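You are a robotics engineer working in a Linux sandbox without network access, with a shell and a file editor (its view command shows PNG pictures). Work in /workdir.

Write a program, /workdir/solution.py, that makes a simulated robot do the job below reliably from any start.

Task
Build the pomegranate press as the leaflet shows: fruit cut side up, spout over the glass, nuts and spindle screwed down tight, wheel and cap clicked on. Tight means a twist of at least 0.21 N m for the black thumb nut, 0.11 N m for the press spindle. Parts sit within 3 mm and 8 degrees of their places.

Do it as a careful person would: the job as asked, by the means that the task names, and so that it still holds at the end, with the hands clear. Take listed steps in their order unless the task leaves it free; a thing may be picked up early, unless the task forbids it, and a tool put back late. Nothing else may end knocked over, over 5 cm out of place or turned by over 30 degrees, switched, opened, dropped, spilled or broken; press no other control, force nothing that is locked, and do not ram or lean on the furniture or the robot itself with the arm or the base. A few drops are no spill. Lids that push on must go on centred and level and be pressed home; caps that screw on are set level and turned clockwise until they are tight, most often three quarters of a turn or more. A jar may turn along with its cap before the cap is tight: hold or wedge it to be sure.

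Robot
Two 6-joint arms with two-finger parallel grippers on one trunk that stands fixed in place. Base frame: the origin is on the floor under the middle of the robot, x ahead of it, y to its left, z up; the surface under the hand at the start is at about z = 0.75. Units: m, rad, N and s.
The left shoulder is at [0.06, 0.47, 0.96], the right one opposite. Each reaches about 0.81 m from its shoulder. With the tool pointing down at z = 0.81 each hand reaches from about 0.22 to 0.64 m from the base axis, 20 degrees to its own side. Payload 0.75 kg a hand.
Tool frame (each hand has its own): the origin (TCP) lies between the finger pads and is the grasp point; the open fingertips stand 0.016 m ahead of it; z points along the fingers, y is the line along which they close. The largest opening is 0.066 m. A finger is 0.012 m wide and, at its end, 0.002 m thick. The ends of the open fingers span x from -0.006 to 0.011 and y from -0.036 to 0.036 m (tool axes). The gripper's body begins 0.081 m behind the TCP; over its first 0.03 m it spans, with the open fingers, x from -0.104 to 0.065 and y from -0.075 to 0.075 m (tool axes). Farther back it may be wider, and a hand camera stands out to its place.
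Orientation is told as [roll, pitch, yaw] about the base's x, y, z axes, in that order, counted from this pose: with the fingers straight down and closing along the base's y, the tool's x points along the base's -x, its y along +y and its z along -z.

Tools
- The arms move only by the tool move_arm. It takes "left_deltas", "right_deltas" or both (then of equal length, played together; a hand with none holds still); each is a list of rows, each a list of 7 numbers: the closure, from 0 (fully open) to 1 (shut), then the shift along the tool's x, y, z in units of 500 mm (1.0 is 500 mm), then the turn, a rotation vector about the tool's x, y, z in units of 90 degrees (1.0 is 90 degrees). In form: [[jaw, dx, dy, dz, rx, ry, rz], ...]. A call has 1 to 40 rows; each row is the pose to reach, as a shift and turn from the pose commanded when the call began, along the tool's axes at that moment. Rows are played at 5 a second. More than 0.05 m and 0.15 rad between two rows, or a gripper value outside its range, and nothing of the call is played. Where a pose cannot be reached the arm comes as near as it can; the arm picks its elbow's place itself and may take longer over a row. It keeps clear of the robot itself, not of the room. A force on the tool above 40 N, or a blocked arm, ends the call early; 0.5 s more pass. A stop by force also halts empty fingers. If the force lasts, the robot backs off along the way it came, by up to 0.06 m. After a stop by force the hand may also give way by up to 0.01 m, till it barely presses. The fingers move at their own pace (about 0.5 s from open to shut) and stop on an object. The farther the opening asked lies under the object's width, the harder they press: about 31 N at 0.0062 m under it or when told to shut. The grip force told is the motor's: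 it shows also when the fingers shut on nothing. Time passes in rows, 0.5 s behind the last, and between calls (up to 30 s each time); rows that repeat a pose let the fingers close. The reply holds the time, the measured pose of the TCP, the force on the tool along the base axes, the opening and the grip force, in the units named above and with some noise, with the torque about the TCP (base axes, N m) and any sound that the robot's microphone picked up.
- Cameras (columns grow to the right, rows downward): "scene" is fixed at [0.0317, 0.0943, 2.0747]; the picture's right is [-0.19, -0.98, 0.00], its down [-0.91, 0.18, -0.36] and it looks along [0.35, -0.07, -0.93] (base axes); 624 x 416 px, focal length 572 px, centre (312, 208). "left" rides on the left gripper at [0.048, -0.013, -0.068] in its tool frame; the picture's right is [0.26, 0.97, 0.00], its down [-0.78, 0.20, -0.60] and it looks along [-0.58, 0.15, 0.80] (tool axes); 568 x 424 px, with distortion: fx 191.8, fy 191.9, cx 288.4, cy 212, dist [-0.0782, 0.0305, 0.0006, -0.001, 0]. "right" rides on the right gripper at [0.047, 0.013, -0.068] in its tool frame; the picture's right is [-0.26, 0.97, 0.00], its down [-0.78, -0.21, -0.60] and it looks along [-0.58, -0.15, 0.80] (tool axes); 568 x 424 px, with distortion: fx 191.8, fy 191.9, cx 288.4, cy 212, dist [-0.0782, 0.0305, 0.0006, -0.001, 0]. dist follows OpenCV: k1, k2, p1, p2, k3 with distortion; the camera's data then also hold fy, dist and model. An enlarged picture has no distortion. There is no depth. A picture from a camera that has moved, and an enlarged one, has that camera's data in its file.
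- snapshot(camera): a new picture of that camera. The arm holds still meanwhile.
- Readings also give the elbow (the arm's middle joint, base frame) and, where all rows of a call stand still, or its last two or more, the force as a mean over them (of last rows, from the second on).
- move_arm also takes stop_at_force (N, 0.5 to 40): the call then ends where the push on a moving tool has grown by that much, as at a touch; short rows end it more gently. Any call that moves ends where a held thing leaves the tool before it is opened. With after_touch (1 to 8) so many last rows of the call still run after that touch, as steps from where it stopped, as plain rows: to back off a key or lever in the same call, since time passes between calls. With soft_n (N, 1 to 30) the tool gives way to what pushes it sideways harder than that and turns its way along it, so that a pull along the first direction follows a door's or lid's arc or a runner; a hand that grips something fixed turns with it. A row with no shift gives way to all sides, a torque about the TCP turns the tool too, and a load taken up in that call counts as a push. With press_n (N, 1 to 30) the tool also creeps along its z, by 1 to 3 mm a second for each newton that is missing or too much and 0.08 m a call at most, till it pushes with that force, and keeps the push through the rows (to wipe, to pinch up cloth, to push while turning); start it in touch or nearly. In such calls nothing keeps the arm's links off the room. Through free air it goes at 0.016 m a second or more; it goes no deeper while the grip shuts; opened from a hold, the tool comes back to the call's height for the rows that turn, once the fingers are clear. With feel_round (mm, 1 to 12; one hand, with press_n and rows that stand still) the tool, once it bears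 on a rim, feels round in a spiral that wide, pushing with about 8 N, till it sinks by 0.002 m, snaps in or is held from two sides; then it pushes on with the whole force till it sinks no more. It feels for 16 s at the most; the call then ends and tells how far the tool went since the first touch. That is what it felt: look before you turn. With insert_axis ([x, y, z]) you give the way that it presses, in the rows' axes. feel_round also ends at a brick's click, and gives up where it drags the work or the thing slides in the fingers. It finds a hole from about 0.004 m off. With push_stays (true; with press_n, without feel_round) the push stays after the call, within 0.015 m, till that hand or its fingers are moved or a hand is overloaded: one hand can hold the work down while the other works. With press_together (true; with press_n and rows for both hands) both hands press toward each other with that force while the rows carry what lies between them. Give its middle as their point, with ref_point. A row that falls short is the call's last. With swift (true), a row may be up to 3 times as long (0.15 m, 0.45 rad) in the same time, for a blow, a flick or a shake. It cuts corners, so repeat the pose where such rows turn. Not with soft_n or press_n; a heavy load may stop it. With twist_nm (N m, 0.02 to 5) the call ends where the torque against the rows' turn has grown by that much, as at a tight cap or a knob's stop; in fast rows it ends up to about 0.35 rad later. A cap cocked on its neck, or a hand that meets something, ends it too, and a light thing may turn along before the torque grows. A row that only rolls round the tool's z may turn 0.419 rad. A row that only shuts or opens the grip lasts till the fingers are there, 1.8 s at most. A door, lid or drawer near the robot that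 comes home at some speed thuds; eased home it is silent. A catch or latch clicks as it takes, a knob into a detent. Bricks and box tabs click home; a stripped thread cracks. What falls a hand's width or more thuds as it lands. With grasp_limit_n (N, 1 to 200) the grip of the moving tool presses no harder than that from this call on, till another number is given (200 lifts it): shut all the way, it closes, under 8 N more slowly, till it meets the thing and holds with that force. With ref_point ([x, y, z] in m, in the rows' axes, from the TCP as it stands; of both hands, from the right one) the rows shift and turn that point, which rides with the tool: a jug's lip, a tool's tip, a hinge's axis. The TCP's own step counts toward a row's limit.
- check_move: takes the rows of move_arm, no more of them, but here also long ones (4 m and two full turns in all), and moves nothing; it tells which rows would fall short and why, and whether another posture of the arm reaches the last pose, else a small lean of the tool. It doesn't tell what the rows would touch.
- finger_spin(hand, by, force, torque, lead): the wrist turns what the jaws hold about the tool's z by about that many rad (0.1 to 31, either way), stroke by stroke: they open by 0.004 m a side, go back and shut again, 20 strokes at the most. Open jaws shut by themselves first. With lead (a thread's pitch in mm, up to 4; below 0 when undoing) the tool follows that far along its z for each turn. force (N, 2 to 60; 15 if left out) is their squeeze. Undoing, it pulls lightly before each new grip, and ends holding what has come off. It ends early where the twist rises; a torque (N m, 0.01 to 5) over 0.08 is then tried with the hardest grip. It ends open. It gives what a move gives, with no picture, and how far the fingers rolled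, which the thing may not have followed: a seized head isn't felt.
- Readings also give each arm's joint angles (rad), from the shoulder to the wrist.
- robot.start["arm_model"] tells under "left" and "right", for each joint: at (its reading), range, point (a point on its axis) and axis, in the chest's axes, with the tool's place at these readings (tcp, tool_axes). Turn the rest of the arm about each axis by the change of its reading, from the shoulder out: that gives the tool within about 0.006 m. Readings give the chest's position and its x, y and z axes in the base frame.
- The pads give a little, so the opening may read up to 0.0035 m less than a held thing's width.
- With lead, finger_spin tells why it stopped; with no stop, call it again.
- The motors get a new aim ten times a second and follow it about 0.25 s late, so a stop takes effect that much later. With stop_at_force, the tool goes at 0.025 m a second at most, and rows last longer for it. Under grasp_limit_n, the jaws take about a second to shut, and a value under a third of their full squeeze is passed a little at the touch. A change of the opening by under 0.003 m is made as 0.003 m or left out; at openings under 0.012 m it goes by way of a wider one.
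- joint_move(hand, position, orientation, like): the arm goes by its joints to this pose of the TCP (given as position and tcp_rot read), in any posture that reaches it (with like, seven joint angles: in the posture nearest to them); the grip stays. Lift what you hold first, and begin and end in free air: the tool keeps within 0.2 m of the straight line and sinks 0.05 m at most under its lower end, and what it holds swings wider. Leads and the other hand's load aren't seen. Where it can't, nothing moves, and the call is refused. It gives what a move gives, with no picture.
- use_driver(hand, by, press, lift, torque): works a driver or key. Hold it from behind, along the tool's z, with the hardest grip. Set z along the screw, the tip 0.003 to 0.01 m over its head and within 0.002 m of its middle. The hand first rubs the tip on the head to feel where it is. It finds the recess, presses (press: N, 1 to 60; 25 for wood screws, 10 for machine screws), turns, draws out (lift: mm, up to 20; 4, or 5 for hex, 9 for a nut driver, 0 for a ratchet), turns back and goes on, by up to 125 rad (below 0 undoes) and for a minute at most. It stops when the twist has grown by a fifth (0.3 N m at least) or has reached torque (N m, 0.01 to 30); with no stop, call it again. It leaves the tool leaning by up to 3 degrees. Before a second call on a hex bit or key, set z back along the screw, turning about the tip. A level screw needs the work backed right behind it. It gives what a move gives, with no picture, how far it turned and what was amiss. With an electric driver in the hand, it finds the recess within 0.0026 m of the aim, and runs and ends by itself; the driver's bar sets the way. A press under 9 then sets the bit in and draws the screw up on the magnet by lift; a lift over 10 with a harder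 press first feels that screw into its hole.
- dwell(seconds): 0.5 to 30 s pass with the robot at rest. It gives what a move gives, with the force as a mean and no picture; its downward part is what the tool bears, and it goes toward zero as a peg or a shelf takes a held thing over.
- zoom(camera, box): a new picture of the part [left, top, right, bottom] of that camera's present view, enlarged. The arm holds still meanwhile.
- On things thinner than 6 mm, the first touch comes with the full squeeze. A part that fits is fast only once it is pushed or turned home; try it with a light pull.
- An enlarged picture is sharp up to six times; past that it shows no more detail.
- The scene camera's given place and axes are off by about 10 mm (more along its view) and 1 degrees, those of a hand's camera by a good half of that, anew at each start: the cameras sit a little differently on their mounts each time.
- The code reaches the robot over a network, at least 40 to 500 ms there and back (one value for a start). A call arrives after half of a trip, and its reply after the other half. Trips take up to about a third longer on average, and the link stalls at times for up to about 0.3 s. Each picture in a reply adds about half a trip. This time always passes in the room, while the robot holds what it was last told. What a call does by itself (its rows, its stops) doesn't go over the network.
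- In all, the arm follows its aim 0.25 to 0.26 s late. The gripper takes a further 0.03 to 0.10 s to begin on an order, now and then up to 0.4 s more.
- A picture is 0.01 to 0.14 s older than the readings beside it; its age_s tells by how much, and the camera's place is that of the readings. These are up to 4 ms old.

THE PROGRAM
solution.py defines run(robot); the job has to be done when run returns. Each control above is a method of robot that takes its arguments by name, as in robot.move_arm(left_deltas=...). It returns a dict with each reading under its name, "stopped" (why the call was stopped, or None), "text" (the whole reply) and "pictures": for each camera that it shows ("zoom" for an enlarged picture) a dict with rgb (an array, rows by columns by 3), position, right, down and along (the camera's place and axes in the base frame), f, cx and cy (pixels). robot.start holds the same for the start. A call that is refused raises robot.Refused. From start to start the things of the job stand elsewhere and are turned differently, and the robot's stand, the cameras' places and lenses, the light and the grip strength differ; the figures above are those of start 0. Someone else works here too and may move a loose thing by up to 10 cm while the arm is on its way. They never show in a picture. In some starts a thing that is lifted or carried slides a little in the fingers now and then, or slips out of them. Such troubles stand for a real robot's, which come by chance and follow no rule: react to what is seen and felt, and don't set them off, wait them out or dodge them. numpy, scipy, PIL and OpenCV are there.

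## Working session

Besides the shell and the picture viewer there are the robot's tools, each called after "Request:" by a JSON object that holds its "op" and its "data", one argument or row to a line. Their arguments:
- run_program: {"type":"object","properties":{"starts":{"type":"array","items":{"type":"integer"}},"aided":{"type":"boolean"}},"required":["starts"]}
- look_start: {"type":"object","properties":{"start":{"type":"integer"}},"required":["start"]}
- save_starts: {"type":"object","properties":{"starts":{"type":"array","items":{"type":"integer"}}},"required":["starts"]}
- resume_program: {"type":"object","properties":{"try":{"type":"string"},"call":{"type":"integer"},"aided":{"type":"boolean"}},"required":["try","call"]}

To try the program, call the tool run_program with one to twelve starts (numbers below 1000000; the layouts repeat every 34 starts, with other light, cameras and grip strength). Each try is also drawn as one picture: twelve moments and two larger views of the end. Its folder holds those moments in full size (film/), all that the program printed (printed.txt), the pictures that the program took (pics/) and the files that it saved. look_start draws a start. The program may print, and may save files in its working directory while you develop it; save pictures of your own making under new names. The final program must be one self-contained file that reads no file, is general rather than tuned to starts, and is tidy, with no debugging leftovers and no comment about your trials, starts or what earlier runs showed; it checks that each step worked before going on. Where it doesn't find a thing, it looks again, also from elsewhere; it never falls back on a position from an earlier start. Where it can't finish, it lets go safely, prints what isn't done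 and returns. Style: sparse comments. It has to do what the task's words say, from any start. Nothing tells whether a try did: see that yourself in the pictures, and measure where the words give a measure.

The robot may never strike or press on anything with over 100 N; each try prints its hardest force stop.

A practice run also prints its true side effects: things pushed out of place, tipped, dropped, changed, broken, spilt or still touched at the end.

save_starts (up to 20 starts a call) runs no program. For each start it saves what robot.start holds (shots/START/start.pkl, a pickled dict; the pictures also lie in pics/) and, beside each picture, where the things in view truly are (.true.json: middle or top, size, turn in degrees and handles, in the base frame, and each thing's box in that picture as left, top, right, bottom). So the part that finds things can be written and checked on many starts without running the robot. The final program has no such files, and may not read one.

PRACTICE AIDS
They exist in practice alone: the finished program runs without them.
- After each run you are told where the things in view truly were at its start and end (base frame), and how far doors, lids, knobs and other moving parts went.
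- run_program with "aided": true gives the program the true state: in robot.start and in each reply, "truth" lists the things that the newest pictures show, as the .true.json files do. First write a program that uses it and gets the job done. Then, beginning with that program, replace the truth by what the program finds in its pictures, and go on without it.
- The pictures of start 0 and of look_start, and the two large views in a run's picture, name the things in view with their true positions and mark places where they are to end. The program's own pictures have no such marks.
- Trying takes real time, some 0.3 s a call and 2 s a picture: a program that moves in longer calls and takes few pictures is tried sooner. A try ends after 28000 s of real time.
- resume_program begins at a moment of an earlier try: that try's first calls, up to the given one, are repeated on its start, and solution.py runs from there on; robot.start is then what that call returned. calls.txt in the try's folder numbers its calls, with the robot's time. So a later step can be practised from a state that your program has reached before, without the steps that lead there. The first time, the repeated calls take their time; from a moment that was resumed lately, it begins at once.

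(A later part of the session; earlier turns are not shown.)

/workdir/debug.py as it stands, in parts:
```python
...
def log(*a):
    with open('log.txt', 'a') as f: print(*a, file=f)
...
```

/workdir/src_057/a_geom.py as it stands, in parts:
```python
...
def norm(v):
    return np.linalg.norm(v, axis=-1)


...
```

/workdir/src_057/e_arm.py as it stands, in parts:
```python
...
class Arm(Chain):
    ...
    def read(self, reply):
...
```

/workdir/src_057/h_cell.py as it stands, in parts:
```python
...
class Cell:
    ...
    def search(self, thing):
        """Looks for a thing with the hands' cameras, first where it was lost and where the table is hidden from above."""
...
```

```bash
cd /workdir && cat src/e_arm.py | sed -n 1,290p; cat st.py vw.py
```

```text
# ---------------------------------------------------------------- arms

TOOL_LENGTH = 0.1997
UPPER_ARM, FOREARM = np.array([0.06, 0.0, 0.3]), 0.3
JOINT_LOW = np.array([-3.0, -1.78, 0.367, -3.0, -1.8, -3.0])
JOINT_HIGH = np.array([3.0, 1.2, 3.05, 3.0, 2.16, 3.0])
OVERRUN = np.array([0.07, 0.04, 0.12, 0.07, 0.05, 0.07])
DEAD_BAND = np.array([2.5, 5.2, 5.4, 1.8, 2.6, 1.5]) * 1e-3
FULL_OPENING = 0.066
DOWN = np.diag([-1.0, 1.0, -1.0])


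def to_ends(q):
    return np.minimum(q - JOINT_LOW, JOINT_HIGH - q)


def camera_pose(picture):
    u, _, v = np.linalg.svd(np.stack([picture["right"], picture["down"], picture["along"]], 1))
    return frame(picture["position"], u @ v)


class Chain:
    """The geometry of one arm, with the errors of its joint readings and of its camera's mount."""

    def __init__(self, side, start):
        self.side, self.sign = side, 1 if side == "right" else -1
        self.shoulder = np.array([0.06, -0.47 * self.sign, 0.96])
        self.nominal_mount = inv(self.read_pose(start)) @ camera_pose(start["pictures"][side])
        self.guess = np.r_[np.zeros(7), -3e-3, np.zeros(8)]
        self.errors = self.guess.copy()
        self.doubt = np.diag(np.r_[np.array([25, 15, 20, 45, 35, 35, 0.5, 3, 7, 5]) * 1e-3, np.zeros(6)])
        self.doubt[10:, 10:] = spread([4, 4, 10], 0.5, self.nominal_mount[:3, :3])

    def read_pose(self, reply):
        turn = Rotation.from_euler("xyz", reply[self.side + "_tcp_rot"]).as_matrix()
        return frame(reply[self.side + "_position"], turn @ DOWN)

    def links(self, q):
        """The tool's pose, and a point on each joint's axis and that axis."""
        s = self.sign
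        waist = rz(s * q[0])
        upper = waist @ ry(q[1])
        fore = upper @ ry(q[2])
        roll = fore @ rz(s * q[3])
        pitch = roll @ ry(q[4])
        elbow = self.shoulder + upper @ UPPER_ARM
        wrist = elbow + fore[:, 2] * FOREARM
        points = np.array([self.shoulder, self.shoulder, elbow, wrist, wrist, wrist])
        axes = np.array([s * UP, waist[:, 1], waist[:, 1], s * fore[:, 2], roll[:, 1], s * pitch[:, 2]])
        return frame(wrist + pitch[:, 2] * TOOL_LENGTH, pitch @ rz(s * q[5])), points, axes

    def joints(self, T, near=None):
        w = T[:3, 3] - T[:3, 2] * TOOL_LENGTH - self.shoulder
        upper, crank = norm(UPPER_ARM), math.atan2(UPPER_ARM[0], UPPER_ARM[2])
        cosine = (w @ w - upper ** 2 - FOREARM ** 2) / (2 * upper * FOREARM)
        if abs(cosine) > 1:
            return None
        bend, azimuth = math.acos(cosine), math.atan2(w[1], w[0])
        lift = math.atan2(math.hypot(w[0], w[1]), w[2]) - math.atan2(FOREARM * math.sin(bend), upper + FOREARM * cosine)
        M = (rz(azimuth) @ ry(lift + bend)).T @ T[:3, :3]
        roll, spin = math.atan2(M[1, 2], M[0, 2]), math.atan2(M[2, 1], -M[2, 0])
        pitch = math.acos(min(1.0, max(-1.0, M[2, 2])))
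        if abs(wrap(roll - (0 if near is None else self.sign * near[3]))) > (2.2 if near is None else math.pi / 2):
            roll, pitch, spin = wrap(roll + math.pi), -pitch, wrap(spin + math.pi)
        return np.array([self.sign * azimuth, lift - crank, bend + crank, self.sign * roll, pitch, self.sign * spin])

    def loads(self, q):
        """The torque of the arm's own weight on the four joints that sag."""
        T, points, axes = self.links(q)
        masses = np.array([0.35 * points[1] + 0.65 * points[2], (points[2] + points[3]) / 2,
                           points[3] + 0.07 * T[:3, 2] - 0.015 * T[:3, 0]])
        borne = np.array([[0.8, 0.8, 0.9], [0, 0.8, 0.9], [0, 0, 0.9], [0, 0, 0.9]])
        arms = borne @ masses - borne.sum(1)[:, None] * points[1:5]
        return 9.81 * (arms[:, 0] * axes[1:5, 1] - arms[:, 1] * axes[1:5, 0])

    def misreading(self, q):
        error = self.errors[:6].copy()
        error[1:5] += self.errors[6:10] * self.loads(q)
        return error

    @property
    def mount(self):
        return nudged(self.nominal_mount, self.errors[10:])

    def tool(self, q):
        """Where the tool truly is at these joint readings."""
        return self.links(q + self.misreading(q))[0]

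    def readings(self, T, near=None):
        """The joint readings that put the tool truly at T, or None beyond reach; a joint that has overrun gets leeway."""
        q = self.joints(T, near)
        if q is None:
            return None
        q = q - self.misreading(q - self.errors[:6])
        leeway = 0 if near is None else OVERRUN * (to_ends(near) <= 0)
        return q if (to_ends(q) > -leeway).all() else None

    def camera(self, q):
        """The camera's true pose, and how it moves with each of the errors."""
        T, points, axes = self.links(q + self.misreading(q))
        C = T @ self.mount
        J = np.r_[np.cross(axes, C[:3, 3] - points).T, axes.T]
        return C, np.c_[J, J[:, 1:5] * self.loads(q), np.kron(np.eye(2), T[:3, :3])]


class FixedCamera:
    def __init__(self, picture):
        self.lens, self.nominal = picture, camera_pose(picture)
        self.guess, self.errors = np.zeros(6), np.zeros(6)
        self.doubt = spread([10, 10, 25], 1.0, self.nominal[:3, :3])

    def camera(self, _):
        return nudged(self.nominal, self.errors), np.eye(6)


class Calibration:
    """Fits the errors of both arms and all three cameras to sightings of the base and of the fingers."""

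    def __init__(self, devices):
        self.devices, self.sightings, self.places = devices, [], []
        ends = np.cumsum([len(d.guess) for d in devices])
        self.slots = {d: slice(end - len(d.guess), end) for d, end in zip(devices, ends)}
        self.size = ends[-1]
        self.covariance = None

    def new_place(self, T):
        self.places.append(level(T))
        self.solve()

    def chain_of(self, device, q, place):
        """The camera's pose, the target's pose, and how the target as seen strays from it with each unknown."""
        C, motion = device.camera(q)
        J = np.zeros((6, self.size + 6 * len(self.places)))
        if place is None:
            target, motion = C @ inv(device.mount), motion * (np.arange(motion.shape[1]) >= 10)
        else:
            target = self.places[place]
            J[:, self.size + 6 * place:self.size + 6 * place + 6] = -np.eye(6)
        J[:, self.slots[device]] = lever(C[:3, 3], target[:3, 3]) @ motion
        return C, target, J

    def doubt(self, device, q, place):
        C, target, J = self.chain_of(device, q, place)
        slack = lever(C[:3, 3], target[:3, 3]) @ spread(0.5, 0.15)
        return root(J @ self.covariance @ J.T + slack @ slack.T)

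    def add(self, device, q, place, view, fit):
        M = lever(view.eye, fit.T[:3, 3])
        floor = M @ (spread(0.25, 0.05) if place is not None else spread(0.15, 0.1))
        if isinstance(device, FixedCamera):
            floor = spread(0.3, 0.05)
        info = fit.info @ np.linalg.inv(np.eye(6) + floor @ floor.T @ fit.info)
        weight = root((info + info.T) / 2).T @ np.kron(np.eye(2), view.T[:3, :3])
        self.sightings.append((device, q, place, inv(view.T) @ fit.T, weight))
        self.solve()

    def weed(self):
        self.sightings = [s for s, misfit in zip(self.sightings, self.misfits) if misfit < 5]
        self.solve()

    def solve(self):
        n = self.size + 6 * len(self.places)
        flat = 1 / np.array([0.1, 0.1, 0.7 * MM, 0.03 * DEG, 0.03 * DEG, 0.5]) ** 2
        for step in range(6):
            H, g = np.zeros((n, n)), np.zeros(n)
            for device, slot in self.slots.items():
                H[slot, slot] = np.linalg.inv(device.doubt @ device.doubt.T)
                g[slot] = H[slot, slot] @ (device.guess - device.errors)
            for k, T in enumerate(self.places):
                slot = slice(self.size + 6 * k, self.size + 6 * k + 6)
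                H[slot, slot] = np.diag(flat)
                g[slot] = flat * offset(T, level(T))
            self.misfits = []
            for device, q, place, seen, weight in self.sightings:
                C, target, J = self.chain_of(device, q, place)
                W = weight @ np.kron(np.eye(2), C[:3, :3].T)
                r, J = W @ offset(target, C @ seen), W @ J
                trust = 1 / (1 + r @ r / 25) if step > 1 else 1.0
                H += trust * J.T @ J
                g -= trust * J.T @ r
                self.misfits.append(norm(r))
            self.covariance = np.linalg.inv(H)
            change = self.covariance @ g
            for device, slot in self.slots.items():
                device.errors = device.errors + change[slot]
            self.places = [nudged(T, d) for T, d in zip(self.places, change[self.size:].reshape(-1, 6))]


class Arm(Chain):
    """Moves one arm by wanted joint readings, leading each joint by the dead band of its friction."""

    def __init__(self, robot, side):
        super().__init__(side, robot.start)
        self.robot, self.lens = robot, robot.start["pictures"][side]
        self.lag, self.jaw = np.zeros(6), 0.0
        self.held, self.as_taken, self.gripped, self.clicked = None, None, 0.0, False
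        self.read(robot.start)

    def read(self, reply):
        near = np.delete(np.array(reply[self.side + "_joint angles"], float), 2)
        q = self.joints(self.read_pose(reply), near)
        self.q = near if q is None or np.abs(q - near).max() > 0.1 else q
        self.opening = reply[self.side + "_grip_width"]
        self.force = np.array(reply[self.side + "_contact_force"])
        self.reply = reply
        self.clicked |= any(sound in reply["text"].partition("heard:")[2] for sound in ("snap", "click"))
        log(f"    {self.side} {self.T[:3, 3] * 1e3} w {self.opening * 1e3:.1f} F {self.force} {said(reply)}")  #DBG

    @property
    def T(self):
        return self.tool(self.q)

    def load(self):
        return None if self.held is None else apply(self.held.pose, self.held.kind.skin)

    def band(self, q):
        """How far each joint trails its aim for its friction, which grows with its load."""
        return DEAD_BAND + np.r_[0, np.abs(self.loads(q)[:2]) * (1.05e-3, 0.5e-3), 0, 0, 0]

    def rows(self, path):
        """The rows that take the arm through these joint readings, and the joint aim that they end on."""
        origin = inv(self.links(self.q + self.lag)[0])
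        lead, last, rows = self.lag, self.q, []
        for q in path:
            band = self.band(q)
            lead = np.clip(lead, -band, band)
            pace = np.minimum(np.abs(q - last) / 1.5e-3, 1 if norm(q - last) < 0.04 else 0.5)
            lead = lead + (band * np.sign(q - last) - lead) * pace
            T, last = origin @ self.links(q + lead)[0], q
            rows.append([self.jaw, *(T[:3, 3] / 0.5), *(rotvec(T[:3, :3]) / (math.pi / 2))])
        return rows, last + lead

    def took(self, reply, aim=None, free=False):
        self.read(reply)
        short = f"{self.side} hand out of reach" in reply["text"]
        self.lag = np.zeros(6) if aim is None or short or reply["stopped"] else aim - self.q
        if self.held and (self.opening < 0.5 * self.gripped or "left the tool" in str(reply["stopped"])):
            thing, self.held = self.held, None
            thing.dropped = True
            thing.lose("has left the fingers")
        if aim is not None and not reply["stopped"] and (short or free):
            miss = offset(self.links(self.q)[0], self.links(aim)[0])
            if norm(miss[:3]) > 0.035 or norm(miss[3:]) > 0.15:
                raise Trouble(f"the {self.side} arm has fallen short of its way")

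    def relax(self, share=1.0, dragged=0):
        """A free joint trails its aim by its dead band if it was just dragged along, and never by more."""
        band = self.band(self.q)
        self.lag += share * (np.where(dragged, dragged * band, np.clip(self.lag, -band, band)) - self.lag)

    def play(self, path, free=True, **options):
        while path:
            turn = np.cumsum(norm(np.diff([self.q] + path, axis=0)))
            count = max(1, min(40, int((turn < 2.2).sum())))
            part, path, before = path[:count], path[count:], self.q
            rows, aim = self.rows(part)
            lag = self.lag.copy()  #DBG
            self.took(self.robot.move_arm(**{self.side + "_deltas": rows}, **options), aim, free)
            moved(self, count, free, before, lag, part, aim)  #DBG
            if self.reply["stopped"]:
                if free and "stop_at_force" not in options:
                    raise Trouble(f"the {self.side} arm was stopped: {self.reply['stopped']}")
                return
            if free:
                went, least = (self.q - part[-6], 5e-3) if count > 5 else (self.q - before, 0.8e-3)
                way = np.sign(aim - part[-1])
                self.relax(min(0.25 + 1.5 * turn[count - 1], 1), way * (way * went > least))

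    def paced(self, legs, speed):
        """One joint reading per row along the legs, easing in and out of each."""
        path = []
        for leg in (leg for leg in legs if len(leg) > 1):
            poses = [self.links(q)[0] for q in leg]
            moves = np.array([offset(A, B) for A, B in zip(poses, poses[1:])])
            swings = np.abs(np.diff(leg, axis=0)) / 0.14
            # With the elbow nearly straight, its friction reads as a large force on the tool.
            swings[:, 1:3] *= np.maximum(1.3 / (np.array(leg)[1:, 2:3] - 0.15), 1)
            cost = np.max([norm(moves[:, :3]) / speed, norm(moves[:, 3:]) / 0.1, swings.max(1)], 0)
            marks = np.r_[0, np.cumsum(cost + 1e-9)]
            if marks[-1] < 0.01:
                continue
            count = int(marks[-1] + 2.0)
            strides = np.minimum(1, 0.4 * np.minimum(np.arange(count) + 1, count - np.arange(count)))
            while strides.sum() < marks[-1]:
                strides = np.insert(strides, count // 2, 1)
            stops = np.cumsum(strides) / strides.sum() * marks[-1]
            path += list(np.array([np.interp(stops, marks, joint) for joint in np.transpose(leg)]).T)
        return path
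"""Loads a checkpoint offline."""
import glob,os,sys
exec(''.join(open(f).read() for f in sorted(glob.glob('/workdir/src/*.py')))+'\n'+open('/workdir/debug.py').read())
def log(*a): print(*a)
def keep(*a): pass
def load(run,n):
    class U(pickle.Unpickler):
        def persistent_load(s,k): return None if k=='robot' else np.zeros([int(v) for v in k.split()[1:]] + [3], np.uint8) if k.startswith('img ') else globals().get(k[6:],Ground) if k.startswith('class ') else KINDS[k]
    c=U(open(f'/workdir/runs/{run}/state{n}.pkl','rb')).load()
    c.to_do=seats()[len(seats())-len(c.to_do):]
    for t in c.things: t.__dict__.setdefault('mirages', []); t.__dict__.setdefault('lost_at', None); t.__dict__.setdefault('dropped', t.lost_at is not None)
    return c
exec(open('/workdir/st.py').read())
def view_of(path):
    d=pickle.load(open(path,'rb')); d['rgb']=cv2.imdecode(d['jpg'],1)
    v=View(d,d['T']); v.poses=d['poses']; return v
```

```bash
cd /workdir && sed -n 918,945p runs/057_start142/log.txt | cut -c1-150; sed -n 616,640p runs/057_start136/log.txt | cut -c1-150; grep -n "pick basket" runs/057_start136/log.txt
```

```text
  [k 146]
  base 0.63 [-0.5 -0.3 -0.6 -0.1  0.1  0.1]
  rack 0.72 [ 0.2  0.9 -0.5  0.   0.   0.3]
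plan crossbar [(2.5, True)]
pick crossbar right az 180 tilt -41 1
    right [ 451.1 -270.7  891.9] w 66.0 F [-3.6 -1.6  1.4] 
    right [ 407.9 -145.7  813.2] w 66.0 F [-3.5 -3.   2.8] 
  [k 147]
  sight crossbar score 0.83 n 207 surprise 1.7 [-0.5 -1.4 -1.8  0.   0.1 -0.2]
    right [ 408.7 -144.8  813.1] w 44.0 F [-3.3 -2.5  2.4] 
    right [ 404.9 -144.3  793.7] w 44.0 F [0.6 0.6 3.2] 
settle 0 [ 0.2  0.5  0.   0.2 -0.2 -0.4]
    right [ 403.6 -144.8  776.2] w 44.0 F [-1.2 -1.   2.1] 
    right [ 405.6 -143.9  776.2] w 44.0 F [-5.  -2.9  2.6] 
settle 1 [-0.5 -0.  -0.3  0.1  0.2 -0.2]
    right [ 405.4 -143.7  776.4] w 25.7 F [1.2 0.3 2.3] stops so far: 1, the hardest at 40 N | stopped in row 1 (right hand): the force on the tool pa
    right [ 402.1 -144.9  786.8] w 25.7 F [ 6.   4.1 -8.4] stops so far: 1, the hardest at 40 N
  vantage 0.56 [-22.  -0.  15.]
    right [357.5  82.4 984.1] w 25.7 F [-5.7 -9.  -4.1] stops so far: 1, the hardest at 40 N
    right [351.2 138.7 990.2] w 25.7 F [ -8.3 -13.5  -5.5] stops so far: 1, the hardest at 40 N
  [k 148]
  sight crossbar score 0.77 n 217 surprise 0.3 [ 0.2  0.7 -0.   0.3 -0.3 -0.3]
  [k 149]
  [k 150]
  sight press score 0.52 n 477 surprise 1.3 [-0.4  0.4 -1.3  0.3 -0.1 -0.1]
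    right [372.5 136.2 986.2] w 25.7 F [ -8.8 -13.4  -5. ] stops so far: 1, the hardest at 40 N
    right [372.5 136.5 972.4] w 25.7 F [ 1.4  1.8 -0.6] stops so far: 1, the hardest at 40 N
  [k 151]
    left [377.4   7.4 902.2] w 2.4 F [ 1.9 -2.  -3.8] 
settle 2 [ 0.2 -1.2 -1.  -0.2 -0.1 -0. ]
    left [376.9   6.3 893.7] w 2.4 F [-0.9  0.9  0.9] 
  sink [-0.7 -0.  -0.9  0.2  0.1 -0. ]
    left [376.9   6.3 893.7] w 2.4 F [ 0.6 -0.6  0.9] 
    left [377.2   5.8 893.7] w 2.4 F [ 1.6 -2.3  1.1] 
    left [377.7   6.2 892.8] w 2.4 F [-0.5  0.5 -2.4] 
settle 2 [-0.1  0.1  0.3 -0.1  0.1  0.1]
    left [378.5   6.9 883.1] w 2.4 F [ 0.9 -1.5  1.5] 
  sink [ 0.9  0.5 -1.2 -0.2  0.   0.1]
    left [379.    7.2 883.1] w 2.4 F [-1.3  0.6 -3.1] 
    left [379.2   6.4 884.4] w 2.4 F [-0.5  0.7 -4.3] 
settle 2 [-0.8  0.5 -0.1 -0.   0.1  0. ]
    left [378.    7.5 883.5] w 2.4 F [  9.5 -12.9  -2.2] 
    left [378.5   6.3 885.3] w 2.4 F [-7.6 10.5 -3. ] 
    left [378.1   6.  885.3] w 2.4 F [ 1.2 -1.   0.7] 
    left [377.7   6.9 882.1] w 2.4 F [ 6.1 -7.1  3.8] 
    left [377.1   5.5 884.5] w 2.4 F [-6.2  9.6 -2.7] 
    left [378.1   6.2 885.4] w 2.4 F [-5.4  6.2 -3.2] 
    left [378.3   6.4 885.4] w 2.4 F [-1.6  2.4 -0.3] 
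settle 6 [-0.6  0.  -1.1  0.1  0.   0.1]
    left [377.9   6.2 885.4] w 12.4 F [-4.   6.1  0. ] 
    left [378.    5.2 903.1] w 12.4 F [ 0.  -0.7 -4.2] 
    left [375.2   1.4 904.1] w 64.4 F [ 5.5 -9.1 -4.5] 
    left [375.5   1.7 929.5] w 65.4 F [-4.   2.4 -3.8] 
577:pick basket left az 0 tilt 0 1
```

```bash
cd /workdir && sed -n 290,390p src/e_arm.py; cat src/j3_screw.py; python - <<'E'
import re,glob
import numpy as np
pat=re.compile(r'^\s+(left|right) \[([^\]]*)\] w ([\d.]+) F \[([^\]]*)\]')
for f in sorted(glob.glob('runs/05[0-9]*/log.txt')):
    last={}; cur=''
    for i,l in enumerate(open(f)):
        if l.startswith('pick '): cur=l.strip()
        m=pat.match(l)
        if not m: continue
        p=np.array(m.group(2).split(),float); w=float(m.group(3)); F=np.array(m.group(4).split(),float)
        if m.group(1) in last:
            p0,w0,F0=last[m.group(1)]
            if w>w0+4 and w>60 and (np.linalg.norm((p-p0)[:2])>2.5 or (w<65.3 and w0<50)): print(f[5:-8],i,cur,p0,p-p0,w0,w,F)
        last[m.group(1)]=p,w,F
E
```

```text
        return path

    def follow(self, legs, speed=0.032, **options):
        path = self.paced(legs, speed)
        if path:
            self.play(path + path[-1:], **options)

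    def leg(self, q, B, turns=0):
        """Joint readings from q to the pose B, the wrist going straight and the tool turning about the vertical."""
        A = self.tool(q)
        swing = yaw_of(B @ inv(A)) + turns * math.tau
        lean = rotvec(rz(-swing) @ B[:3, :3] @ A[:3, :3].T)
        start, end = (T[:3, 3] - T[:3, 2] * TOOL_LENGTH for T in (A, B))
        count = int(max(norm(end - start) / 0.012, (abs(swing) + norm(lean)) / 0.07)) + 1
        path = [q]
        for s in np.arange(1, count + 1) / count:
            R = rz(s * swing) @ rot(s * lean) @ A[:3, :3]
            q = self.readings(frame(start + s * (end - start) + R[:, 2] * TOOL_LENGTH, R), q)
            if q is None or np.abs(q - path[-1]).max() > 0.45:
                return None
            path.append(q)
        return path

    def line(self, T, speed=0.02, **options):
        leg = self.leg(self.q, T)
        if leg is None:
            raise Trouble(f"the {self.side} arm cannot go there")
        self.follow([leg], speed, **options)

    def stray(self, T, point):
        """What is left to go to T, told at a point that rides with the tool."""
        now = self.T
        return np.r_[apply(T, point) - apply(now, point), rotvec(T[:3, :3] @ now[:3, :3].T)]

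    def settle(self, T, point=(0, 0, 0.01), within=0.6 * MM, rise=0.0, slack=1.5 * MM, tries=5):
        """Closes in on T in small steps, coming down from `rise` above it, till the point is in place."""
        for step in range(tries):
            gap = self.stray(T, point)
            if norm(gap[:2]) < within and abs(gap[2]) < slack and norm(gap[3:]) < 0.8 * DEG:
                break
            if gap[2] < -slack:
                gap[2] = min(gap[2] + max(0.0, rise - (step + 1) * 2 * MM), 0)
            elif gap[2] < slack:
                gap[2] = -0.3 * MM
            gap[3:] *= 0.6
            now = self.T
            q = self.readings(nudged(now, lever(apply(now, point), now[:3, 3]) @ gap), self.q)
            if q is None:
                break
            self.play([q, q])
        log(f"settle {step} {np.round(self.stray(T, point) / np.repeat([MM, DEG], 3), 1)}")  #DBG
        return norm(self.stray(T, point)[:2])

    def roll(self, angle, step, lead=0.0, **options):
        """Turns the tool about its own axis, advancing by `lead` a turn; tells how far the wrist has gone."""
        turns = np.linspace(0, angle, math.ceil(abs(angle) / step) + 1)
        rows = [[self.jaw, 0, 0, a / math.tau * lead / 0.5, 0, 0, a / (math.pi / 2)] for a in turns[1:]]
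        before, aim = self.q[5], self.q + self.lag
        ahead = self.joints(self.links(aim)[0] @ frame((0, 0, angle / math.tau * lead)), aim)
        aim = np.r_[(aim if ahead is None else ahead)[:5], aim[5] + self.sign * angle]
        self.took(self.robot.move_arm(**{self.side + "_deltas": rows}, **options), aim)
        return self.sign * (self.q[5] - before)

    def set_jaw(self, opening, force=None):
        self.jaw = float(np.clip(1 - opening / FULL_OPENING, 0, 1))
        options = {} if force is None else {"grasp_limit_n": force}
        self.read(self.robot.move_arm(**{self.side + "_deltas": [[self.jaw, 0, 0, 0, 0, 0, 0]] * (1 if force is None else 2)}, **options))

    def look(self, points, margin=1.15):
        """An enlarged picture of the hand's camera that takes in these points."""
        lens, size = self.lens, np.array(self.lens["rgb"].shape[1::-1])
        local = apply(inv(self.camera(self.q)[0]), points)
        slope = np.clip(local[:, :2] / np.maximum(local[:, 2:], 0.02), -1.3, 1.3)
        r2 = np.minimum((slope ** 2).sum(1, keepdims=True), 1.5)
        pixels = slope * (1 + lens["dist"][0] * r2 + lens["dist"][1] * r2 ** 2) * lens["f"] + (lens["cx"], lens["cy"])
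        share = np.clip((np.ptp(pixels, axis=0) * margin / size).max(), 1 / 6, 0.75)
        corner = np.clip((pixels.min(0) + pixels.max(0) - share * size) / 2, 0, (1 - share) * size)
        window = [int(v) for v in (*corner, *(corner + share * size))]
        for _ in range(3):
            before = self.links(self.q)[0]
            reply = self.robot.zoom(camera=self.side, box=window)
            picture = reply["pictures"]["zoom"]
            seen = camera_pose(picture) @ inv(self.nominal_mount)
            q = self.joints(seen, self.q)
            self.q = self.q if q is None else q
            if norm(offset(before, seen)[:3]) < 0.5 * MM:
                break
        return View(picture, self.camera(self.q)[0])

    def covers(self, points):
        """Which of these points, given in the tool's frame, lie in the picture of the hand's camera."""
        local = apply(inv(self.mount), points)
        return (np.abs(local[:, :2]) < (1.15, 0.95) * local[:, 2:]).all(1)

    def blockers(self):
        return [(fingers(self.opening, 1.5), self.T)]


# ---------------------------------------------------------------- screwing

WRIST_TRAVEL = 2.7
UPRIGHT = (0.0, 1, 0.0)


class Thread:
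    """How far a screwed part goes down its thread and how far in one turn (mm), and the twist that it gets."""

    def __init__(self, travel, lead, twist):
        self.travel, self.lead, self.twist = travel * MM, lead * MM, twist


class Fastener(Fitter):
    """Screws things down."""

    def take_upright(self, thing):
        """Brings an upright hand round a thing that sits on the press, and tells which arm that is."""
        source = self.stances(thing, thing.T, 0.015, True)
        options = [(price, a, arm) for arm in self.arms for price, a in source.options(arm, UPRIGHT)]
        if not options:
            raise Trouble(f"no hand can stand upright over the {thing.name}")
        _, azimuth, arm = min(options, key=lambda option: option[0])
        self.grasp(arm, thing, (azimuth, *UPRIGHT))
        return arm

    def wind_back(self, arm, thing, start):
        """Turns the open hand back to a reading of the wrist, and centres it on the thing again."""
        arm.set_jaw(thing.kind.width + 0.012)
        arm.roll(-start - arm.sign * arm.q[5], 0.4)
        goal = thing.T @ grip_pose(thing.kind, 0, *UPRIGHT)
        gap = arm.stray(goal, (0, 0, 0))
        if norm(gap[:2]) > 1.5 * MM or abs(gap[2]) > 2.5 * MM:
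            arm.settle(goal @ frame(R=rz(yaw_of(inv(goal) @ arm.T))), within=0.8 * MM, slack=2 * MM, tries=6)

    def twist(self, arm, thing, angle, step, lead, force, torque):
        """Grips the thing and turns it clockwise; tells whether the torque was reached, and how far it went."""
        arm.set_jaw(0, force)
        if abs(arm.opening - thing.kind.width) > 5 * MM:
            raise Trouble(f"the fingers did not close on the {thing.name}")
        turn = arm.roll(angle, step, lead, twist_nm=torque)
        log(f"  twist {torque} turned {turn:.2f} z {(arm.T[2, 3] - TABLE) * 1e3:.1f} {arm.reply[arm.side + '_torque'][2]} {said(arm.reply)[:70]}")  #DBG
        return "torque" in str(arm.reply["stopped"]), turn

    def screw_down(self, thing, seat):
        """Turns a thing down its thread stroke by stroke, and then tight."""
        thread, bottom = seat.thread, seat.at[2]
        arm, firm = self.take_upright(thing), 0
        for _ in range(int(2 * thread.travel / thread.lead) + 8):
            self.wind_back(arm, thing, 1.0 if firm else WRIST_TRAVEL)
            if firm:
                stopped, turn = self.twist(arm, thing, 0.6, 0.025, 0, 200, thread.twist)
            else:
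                stopped, turn = self.twist(arm, thing, 2 * WRIST_TRAVEL, 0.3, thread.lead, 15, 0.1)
            thing.pose[2, 3] = max(bottom, thing.pose[2, 3] - turn / math.tau * thread.lead)
            firm = firm + 1 if stopped else 0
            if firm == 3:
                break
        self.release(arm, thing)
        excess = self.inspect(arm, thing, raised(seat.pose(), thing.pose[2, 3] - bottom if firm < 3 else 0))
        if abs(excess) > seat.slack or firm < 3:
            raise Trouble(f"the {thing.name} is not screwed down tight")
        return True
054_start115 724 pick basket left az 0 tilt 0 1 [334.3 116.4 899.3] [-0.7 -4.4  2.1] 13.0 65.3 [ 2.6 -6.1 -4.9]
054_start115 770 pick basket left az 0 tilt 0 1 [331.5 119.8 899.2] [-1.2 -4.6  2. ] 12.6 65.1 [ 2.2 -3.6 -4.7]
054_start115 811 pick basket left az 0 tilt 0 1 [332.7 123.2 900. ] [-2.7 -4.8  1.5] 12.4 65.1 [ 3.7 -6.7 -6. ]
054_start115 858 pick basket left az 0 tilt 0 1 [331.4 127.4 899.9] [-1.4 -4.1  1.9] 13.0 65.3 [ 1.8 -2.5 -5.2]
056_start124 598 pick basket left az 210 tilt 0 -1 [327.1  26.3 901.4] [-0.3 -3.5  1.9] 12.8 65.0 [ 4.4 -6.4 -6.7]
056_start125 603 pick basket left az 0 tilt 0 1 [335.1 101.8 901.1] [-1.7 -3.8  1.8] 12.8 64.7 [ 3.1 -5.9 -6.6]
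056_start126 315 pick strainer right az 210 tilt -12 1 [288.2  88.8 841.4] [0.8 2.5 3.3] 58.1 66.0 [ 2.9  8.2 -2.1]
057_start136 638 pick basket left az 0 tilt 0 1 [378.    5.2 903.1] [-2.8 -3.8  1. ] 12.4 64.4 [ 5.5 -9.1 -4.5]
057_start138 651 pick basket left az 0 tilt 0 1 [376.9  63.3 902. ] [-2.4 -3.6  1.6] 12.2 65.5 [ 5.2 -8.4 -2.6]
057_start140 684 pick basket left az 0 tilt 0 1 [386.4  79.3 902. ] [-1.8 -4.3  0.6] 12.4 64.8 [ 3.6 -7.8  0. ]
057_start142 716 pick basket left az 0 tilt 0 1 [375.2 176.9 900.9] [-2.5 -6.2  1.8] 12.8 65.3 [ 5.5 -7.3 -3.7]
057_start144 269 pick cap right az 105 tilt 0 1 [357.4 130.5 914.7] [-4.2 -3.1 -0.5] 35.8 65.9 [ 5.7 -4.6 -2.1]
057_start145 667 pick basket left az 15 tilt 0 1 [378.8  73.5 902.8] [-1.8 -5.1  2.8] 12.9 65.1 [ 1.8 -5.4 -4.2]
057_start146 1671 pick cap left az 60 tilt -22 1 [389.2 -32.2 988.8] [3.7 1.9 0.9] 29.8 65.9 [-7.8  9.9 -3.2]
```

```bash
cd /workdir && cat > bm.py <<'E'
import re,glob,sys
import numpy as np
for f in sorted(sum([glob.glob(f'runs/{r}_*/log.txt') for r in sys.argv[1:]],[])):
    cur=''
    for i,l in enumerate(open(f)):
        if l.startswith(('pick ','drag')): cur=l.strip()[:40]
        m=re.match(r'\s+(base|rack) (anew )?([\d.]+) \[(.*)\]',l)
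        if m:
            v=np.array(m.group(4).split(),float)
            if np.linalg.norm(v[:2])>3 or abs(v[5])>1.3 or float(m.group(3))<0.4: print(f[5:-8],i,cur,'|',l.strip())
E
python bm.py 054 056 057; sed -n 262,274p runs/057_start144/log.txt | cut -c1-120; sed -n 1660,1676p runs/057_start146/log.txt | cut -c1-120
```

```text
054_start117 2137 pick spindle right az 150 tilt -30 1 | rack 0.37 [-2.7  0.3 -0.6  0.  -0.   0.7]
054_start117 2138 pick spindle right az 150 tilt -30 1 | rack anew 0.76 [-5.3  0.3 -0.6 -0.   0.   1.6]
057_start136 665 pick basket left az 0 tilt 0 1 | base 0.18 [ 0.2  0.4 -0.7 -0.  -0.  -0.2]
057_start136 666 pick basket left az 0 tilt 0 1 | base anew 0.60 [ 2.9 12.2 -0.2 -0.  -0.   5.2]
057_start144 932 pick column right az 270 tilt -22 1 | base 0.63 [ 1.7 -2.7  0.2  0.   0.  -0.3]
057_start144 994 pick crossbar right az 90 tilt -32 1 | base 0.62 [ 0.5 -3.   0.7  0.   0.  -0.3]
057_start144 1163 pick nut right az 345 tilt -32 1 | base 0.56 [ 2.3 -2.2  0.9  0.   0.1 -0.1]
057_start144 1481 pick spindle right az 180 tilt -50 1 | base 0.53 [ 3.  -1.8  0.8  0.   0.  -0.2]
057_start144 1646 pick wheel right az 315 tilt -22 1 | base 0.52 [ 2.5 -2.3  1.  -0.   0.1 -0.2]
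057_start144 1742 pick cap right az 330 tilt -22 1 | base 0.50 [ 2.8 -2.2  0.6 -0.   0.  -0.1]
    right [384.3 -38.7 896.1] w 7.7 F [11.9  4.1  0.2] 
  hauled [ 9.1  0.5  0.  -0.  -0.  -2.5] leads [-20.  -20.  -15.   11.3] apart 152.0
    left [393.4 112.8 852.5] w 7.7 F [11.7  3.6  1.3] 
    right [383.9 -38.8 896.1] w 7.7 F [12.9  5.2  0.5] 
  hauled [ 8.8  0.4  0.  -0.  -0.  -2.5] leads [-20.  -20.  -19.2  14.1] apart 151.9
    left [380.9 103.  851.7] w 36.7 F [ 9.5  0.1 -1. ] 
    right [368.2 -27.2 898.9] w 36.2 F [ 9.   6.6 -2.2] 
    left [357.4 130.5 914.7] w 35.8 F [ 5.5 -2.8 -2.4] 
    left [353.2 127.4 914.2] w 65.9 F [ 5.7 -4.6 -2.1] 
    right [362.1 -62.9 943.3] w 35.6 F [ 6.1  6.  -1.7] 
    right [361.5 -63.2 942.8] w 65.7 F [ 4.6  5.1 -1.5] 
    right [ 334.2 -553.5 1051. ] w 65.7 F [ 5.6 -2.9  1.7] 
    right [ 148.9 -621.2 1080.6] w 65.7 F [ 2.7 -3.6  3. ] 
    left [383.3 -33.1 988.8] w 19.7 F [-3.4  4.3  0.4] 
    left [384.4 -34.6 989.7] w 19.7 F [-7.6  9.7 -2.7] 
    left [384.  -34.6 989.7] w 19.7 F [ 5.6 -6.4 -0.4] 
settle 4 [-0.2  0.8 -0.7 -0.  -0.1  0.1]
    left [383.5 -33.7 987.2] w 19.7 F [ 7.4 -9.4  6. ] 
  sink [-0.2 -0.1  4.6 -0.7 -0.5  0.1]
    left [384.2 -34.4 982.1] w 19.7 F [-2.   0.1 12. ] the left tool went since the first touch: [0.0006, -0.0002, -0.00
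  press 3 at [ -6.    0.1 231.1] [-2.   0.1 12. ] the left tool went since the first touch: [0.0006, -0.0002, -0.0003]
  [k 238]
  sight cap score 0.86 n 167 surprise 0.9 [-0.1  0.5  0.1  2.4  0.3  0. ]
    left [388.7 -34.1 980.6] w 30.0 F [ 1.9 -4.4  7.5] 
    left [389.2 -32.2 988.8] w 29.8 F [-9.3 10.  -4.4] 
    left [392.9 -30.3 989.7] w 65.9 F [-7.8  9.9 -3.2] 
    left [ 393.2  -29.7 1008. ] w 65.9 F [-8.2 10.9 -3.3] 
  [k 239]
  sight press score 0.62 n 1595 surprise 0.8 [-0.3 -0.   0.6 -0.3  0.1  0.1]
  [k 240]
```

```bash
cd /workdir && python - <<'E'
import re,glob
for f in sorted(glob.glob('runs/0[3-5]*/log.txt')):
    L=open(f).read().split('\n')
    for i,l in enumerate(L):
        if l.startswith('pick '): p=i
        if 'has left the fingers' in l:
            seg=[x for x in L[p:i] if re.match(r'\s+(left|right) \[',x)]
            ws=[float(re.search(r'w ([\d.]+)',x).group(1)) for x in seg]
            print(f[5:-8],L[p])
            for x in seg[-4:]: print('    ',x[:60], re.sub(r'.*stopped in','',x)[:70] if 'stopped' in x else '')
E
```

```text
043_start10 pick fruit left az 30 tilt -12 1
         left [314.4 288.2 783. ] w 66.0 F [ 4.1 -2.2 -2.6]  
         left [313.5 287.7 782.8] w 53.4 F [ 5.9 -3.5  1. ]  
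         left [314.9 287.  794.6] w 53.4 F [-0.2  0.4 -4.8]  
         left [314.8 288.1 960.6] w 34.1 F [-0.9  0.6  0.4] stopp  row 7 (left hand): the held thing left the tool; the commanded pose i
043_start13 pick column left az 210 tilt -41 1
         left [519.8 -52.9 914.6] w 36.9 F [ 1.5 -2.3  3.3]  
         left [518.  -53.4 886. ] w 36.9 F [ 2.7 -2.6  2.1]  
         left [518.  -53.6 884.7] w 17.0 F [-0.3 -0.3  1.8]  
         left [516.6 -52.6 932.8] w 0.0 F [-4.7  5.8 -1.4] stoppe  row 9 (left hand): the held thing left the tool; the commanded pose i
043_start17 pick glass left az 330 tilt 0 1
         left [340.9 195.8 793.4] w 57.6 F [-0.2 -0.5  2.9]  
         left [340.8 197.  793.2] w 40.0 F [-1.4  0.9  4.8]  
         left [341.  197.1 803.9] w 40.0 F [ 0.5  0.3 -5.3]  
         left [341.2 198.  991.6] w 16.3 F [0.9 0.8 0.2] heard: t  row 8 (left hand): the held thing left the tool; the commanded pose i
043_start17 pick pan left az 180 tilt 0 -1
         left [551.5 207.4 771.1] w 17.9 F [-9.2  4.7  2.3]  
         left [552.1 207.2 771.3] w 2.6 F [-10.9   5.    2.1]  
         left [552.5 207.4 781. ] w 2.6 F [ 6.4 -3.3 -5.4]  
         left [550.8 209.3 928.7] w 0.0 F [ 7.3 -3.8  1.4] stoppe  row 6 (left hand): the held thing left the tool; the commanded pose i
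046_start24 pick basket left az 270 tilt 0 -1
         left [641.7 449.7 805.2] w 18.8 F [ 3.1 -0.2  2. ]  
         left [641.9 449.2 803.3] w 18.8 F [3.5 0.4 2. ]  
         left [642.2 449.3 802.9] w 2.6 F [ 6.4 -0.5  3.2]  
         left [642.  449.2 817.3] w 0.0 F [-2.3  0.5  0.1] stoppe  row 4 (left hand): the held thing left the tool; the commanded pose i
046_start24 pick column right az 180 tilt -22 1
         right [ 324.3 -142.   877.6] w 37.1 F [-2.3 -4.6  0. ]  
         right [ 324.8 -140.9  877.8] w 18.0 F [-3.8 -4.8  0.7]  
         right [ 323.6 -142.   888.7] w 18.0 F [ 0.7  0.6 -5.4]  
         right [339.  -79.1 971.3] w 0.0 F [1.3 0.8 0.4] stopped   row 5 (right hand): the held thing left the tool; the commanded pose 
046_start24 pick washer right az 330 tilt -12 1
         right [532.9 -82.3 784. ] w 35.7 F [-9.1 -7.2  2.1]  
         right [533.1 -82.5 784. ] w 21.2 F [-8.7 -6.8  1.6]  
         right [533.  -82.8 797.5] w 21.2 F [ 1.2  1.3 -4.8]  
         right [374.6  -9.8 980.9] w 0.0 F [1.8 2.5 1.7] heard: t  row 11 (right hand): the held thing left the tool; the commanded pose
049_start24 pick glass left az 0 tilt 0 1
         left [291.7 235.7 793.3] w 57.7 F [ 1.2 -1.9  2.3]  
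         left [292.  236.6 793. ] w 38.9 F [ 1.  -1.   4.7]  
         left [292.  236.6 805.5] w 38.9 F [-1.3  1.2 -6.3]  
         left [292.6 236.5 870.7] w 19.7 F [-0.2  0.4  0.3] stopp  row 5 (left hand): the held thing left the tool; the commanded pose i
049_start30 pick crossbar right az 180 tilt -32 1
         right [ 408.  -130.   778.8] w 43.9 F [-0.2 -0.6 -4.2]  
         right [ 407.7 -129.2  778.2] w 43.9 F [-4.5 -3.5  2.3]  
         right [ 408.  -128.3  778.2] w 27.6 F [-2.3 -2.7  2.4]  
         right [ 407.7 -126.3  793.6] w 0.0 F [2.3 0.3 0.6] stopp  row 4 (right hand): the held thing left the tool; the commanded pose 
050_start69 pick glass left az 195 tilt 0 1
         left [412.9 106.6 793.9] w 57.7 F [ 0.5 -0.3  1.9]  
         left [411.8 107.5 791.7] w 39.0 F [0.1 0.3 0.8]  
         left [413.  105.8 804.6] w 39.0 F [ 1.7 -1.3 -5.3]  
         left [413.7 105.1 949.8] w 15.2 F [ 3.4 -4.1  2. ] stopp  row 6 (left hand): the held thing left the tool; the commanded pose i
050_start70 pick column left az 90 tilt -12 1
         left [326.5 183.8 879.2] w 37.0 F [-0.1  0.2  2. ]  
         left [326.6 183.8 879.1] w 18.1 F [-1.7  0.9  4.1]  
         left [325.9 183.5 890.1] w 18.1 F [ 0.  -0.6 -5.8]  
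         left [342.2 152.  987.8] w 0.0 F [-0.9 -0.1 -0.1] stoppe  row 5 (left hand): the held thing left the tool; the commanded pose i
050_start77 pick basket left az 75 tilt 0 1
         left [468.2 150.  805.4] w 3.2 F [-7.9  5.9  0. ]  
         left [466.9 150.6 813.6] w 3.2 F [ 0.5 -0.2 -6.1]  
         left [467.3 150.4 814.8] w 3.2 F [ 0.  -0.5 -6.2]  
         left [465.3 149.8 938.6] w 0.0 F [ 6.3 -5.3  2.1] stoppe  row 7 (left hand): the held thing left the tool; the commanded pose i
054_start114 pick glass left az 0 tilt 0 1
         left [299.5 439.2 793. ] w 57.7 F [-3.9  0.5  1.1]  
         left [299.5 439.4 792.8] w 40.0 F [-1.7  0.5  2.8]  
         left [298.3 439.5 805.3] w 40.0 F [-0.4 -0.3 -5.2]  
         left [298.6 439.2 864.1] w 7.5 F [-0.8  0.8 -1.1] stoppe  row 4 (left hand): the held thing left the tool; the commanded pose i
054_start117 pick basket left az 0 tilt -12 1
         left [506.  340.4 803.2] w 18.4 F [-7.9  1.4  1.6]  
         left [506.  340.3 803.2] w 3.4 F [-5.9  1.7  1.8]  
         left [504.8 340.6 814.5] w 2.2 F [-0.9  0.4 -0.8]  
         left [504.4 340.2 869.7] w 0.0 F [-0.5 -0.6  0.2] stoppe  row 3 (left hand): the held thing left the tool; the commanded pose i
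054_start118 pick glass left az 0 tilt 0 1
         left [503.2 381.5 793. ] w 57.7 F [-5.4  0.1  1.5]  
         left [505.3 380.9 793.6] w 39.4 F [-3.4  1.2  0.9]  
         left [503.7 381.6 804.9] w 39.4 F [ 2.3 -0.4 -4.5]  
         left [501.9 380.9 991. ] w 11.8 F [-1.8  0.  -0.7] heard  row 8 (left hand): the held thing left the tool; the commanded pose i
054_start118 pick pan left az 75 tilt 22 -1
         left [598.6 131.5 774.2] w 2.8 F [ 7.2 -4.9  0.1]  
         left [596.  133.  780.6] w 2.8 F [ 1.1 -1.3 -6.6]  
         left [598.3 132.4 785.2] w 2.8 F [ 1.9 -0.7 -5.1]  
         left [597.3 132.  934.4] w 0.0 F [-5.2  4.  -0.5] stoppe  row 7 (left hand): the held thing left the tool; the commanded pose i
054_start118 pick basket left az 90 tilt 0 1
         left [597.3 305.1 804.8] w 2.8 F [ 1.4 -0.3 -0.7]  
         left [595.9 305.6 813.7] w 2.8 F [ 1.2 -0.9 -5.7]  
         left [597.8 305.  817.7] w 5.5 F [-2.2  0.4 -2.1]  
         left [598.2 305.9 818.9] w 0.0 F [-0.3  0.7  0.3] stoppe  row 1 (left hand): the held thing left the tool; the commanded pose i
054_start119 pick spindle right az 180 tilt -50 1
         right [493.  -48.  779.2] w 24.9 F [ 8.   5.8 -6.8]  
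         right [493.5 -46.6 782.7] w 24.9 F [ 0.5  0.6 -5. ]  
         right [493.2 -46.5 783.6] w 24.9 F [13.1  9.5 -4.6]  
         right [467.9 -64.2 933.1] w 0.0 F [-3.  -1.3 -1.7] stopp  row 7 (right hand): the held thing left the tool; the commanded pose 
054_start120 pick strainer left az 0 tilt 0 1
         left [302.2  37.2 780.2] w 66.0 F [ 2.6 -4.5 -3.2]  
         left [302.1  37.5 780.2] w 46.9 F [ 2.8 -4.9  0.3]  
         left [302.5  38.4 789.7] w 46.9 F [-0.1  0.8 -4.8]  
         left [422.7 144.3 826. ] w 0.0 F [-1.9  3.2 -0.9] stoppe  row 10 (left hand): the held thing left the tool; the commanded pose 
054_start121 pick basket left az 90 tilt 0 1
         left [606.4 335.  806.8] w 18.2 F [-11.5   3.3   0.9]  
         left [606.6 334.3 806.8] w 18.2 F [10.2 -2.5 -2.2]  
         left [606.2 334.3 806.7] w 3.2 F [ 8.8 -2.4  0.2]  
         left [605.6 333.2 817.5] w 0.0 F [-1.   0.5 -0.3] stoppe  row 4 (left hand): the held thing left the tool; the commanded pose i
056_start134 pick basket left az 75 tilt 0 1
         left [596.6 224.7 808.7] w 2.4 F [-8.8  4.2  0.3]  
         left [596.4 224.4 817.1] w 2.4 F [ 2.  -0.4 -5. ]  
         left [596.1 224.3 820.7] w 2.4 F [12.7 -6.4 -3.8]  
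         left [574.4 233.9 918. ] w 0.0 F [ 8.3 -3.8  2.6] stoppe  row 5 (left hand): the held thing left the tool; the commanded pose i
056_start135 pick washer right az 15 tilt -22 1
         right [ 491.2 -240.6  782.2] w 35.7 F [-6.5 -1.9  1.4]  
         right [ 492.6 -239.7  782. ] w 21.4 F [-7.8 -2.8  2.8]  
         right [ 493.6 -240.   796.4] w 21.4 F [ 0.6  0.1 -4.6]  
         right [ 493.4 -240.9  896.3] w 0.0 F [-3.4 -1.  -0.5] st  row 5 (right hand): the held thing left the tool; the commanded pose 
057_start147 pick strainer left az 330 tilt 0 1
         left [359.7 121.2 779.2] w 47.3 F [-0.2  0.8  0.7]  
         left [359.1 121.7 789.2] w 47.3 F [-0.1  0.1 -4.7]  
         left [343.2 -40.1 879.1] w 46.6 F [-4.1  7.2  0.2]  
         left [314.1 -40.3 866.8] w 9.2 F [ 3.3 -7.2  1. ] stoppe  row 7 (left hand): the held thing left the tool; the commanded pose i
```

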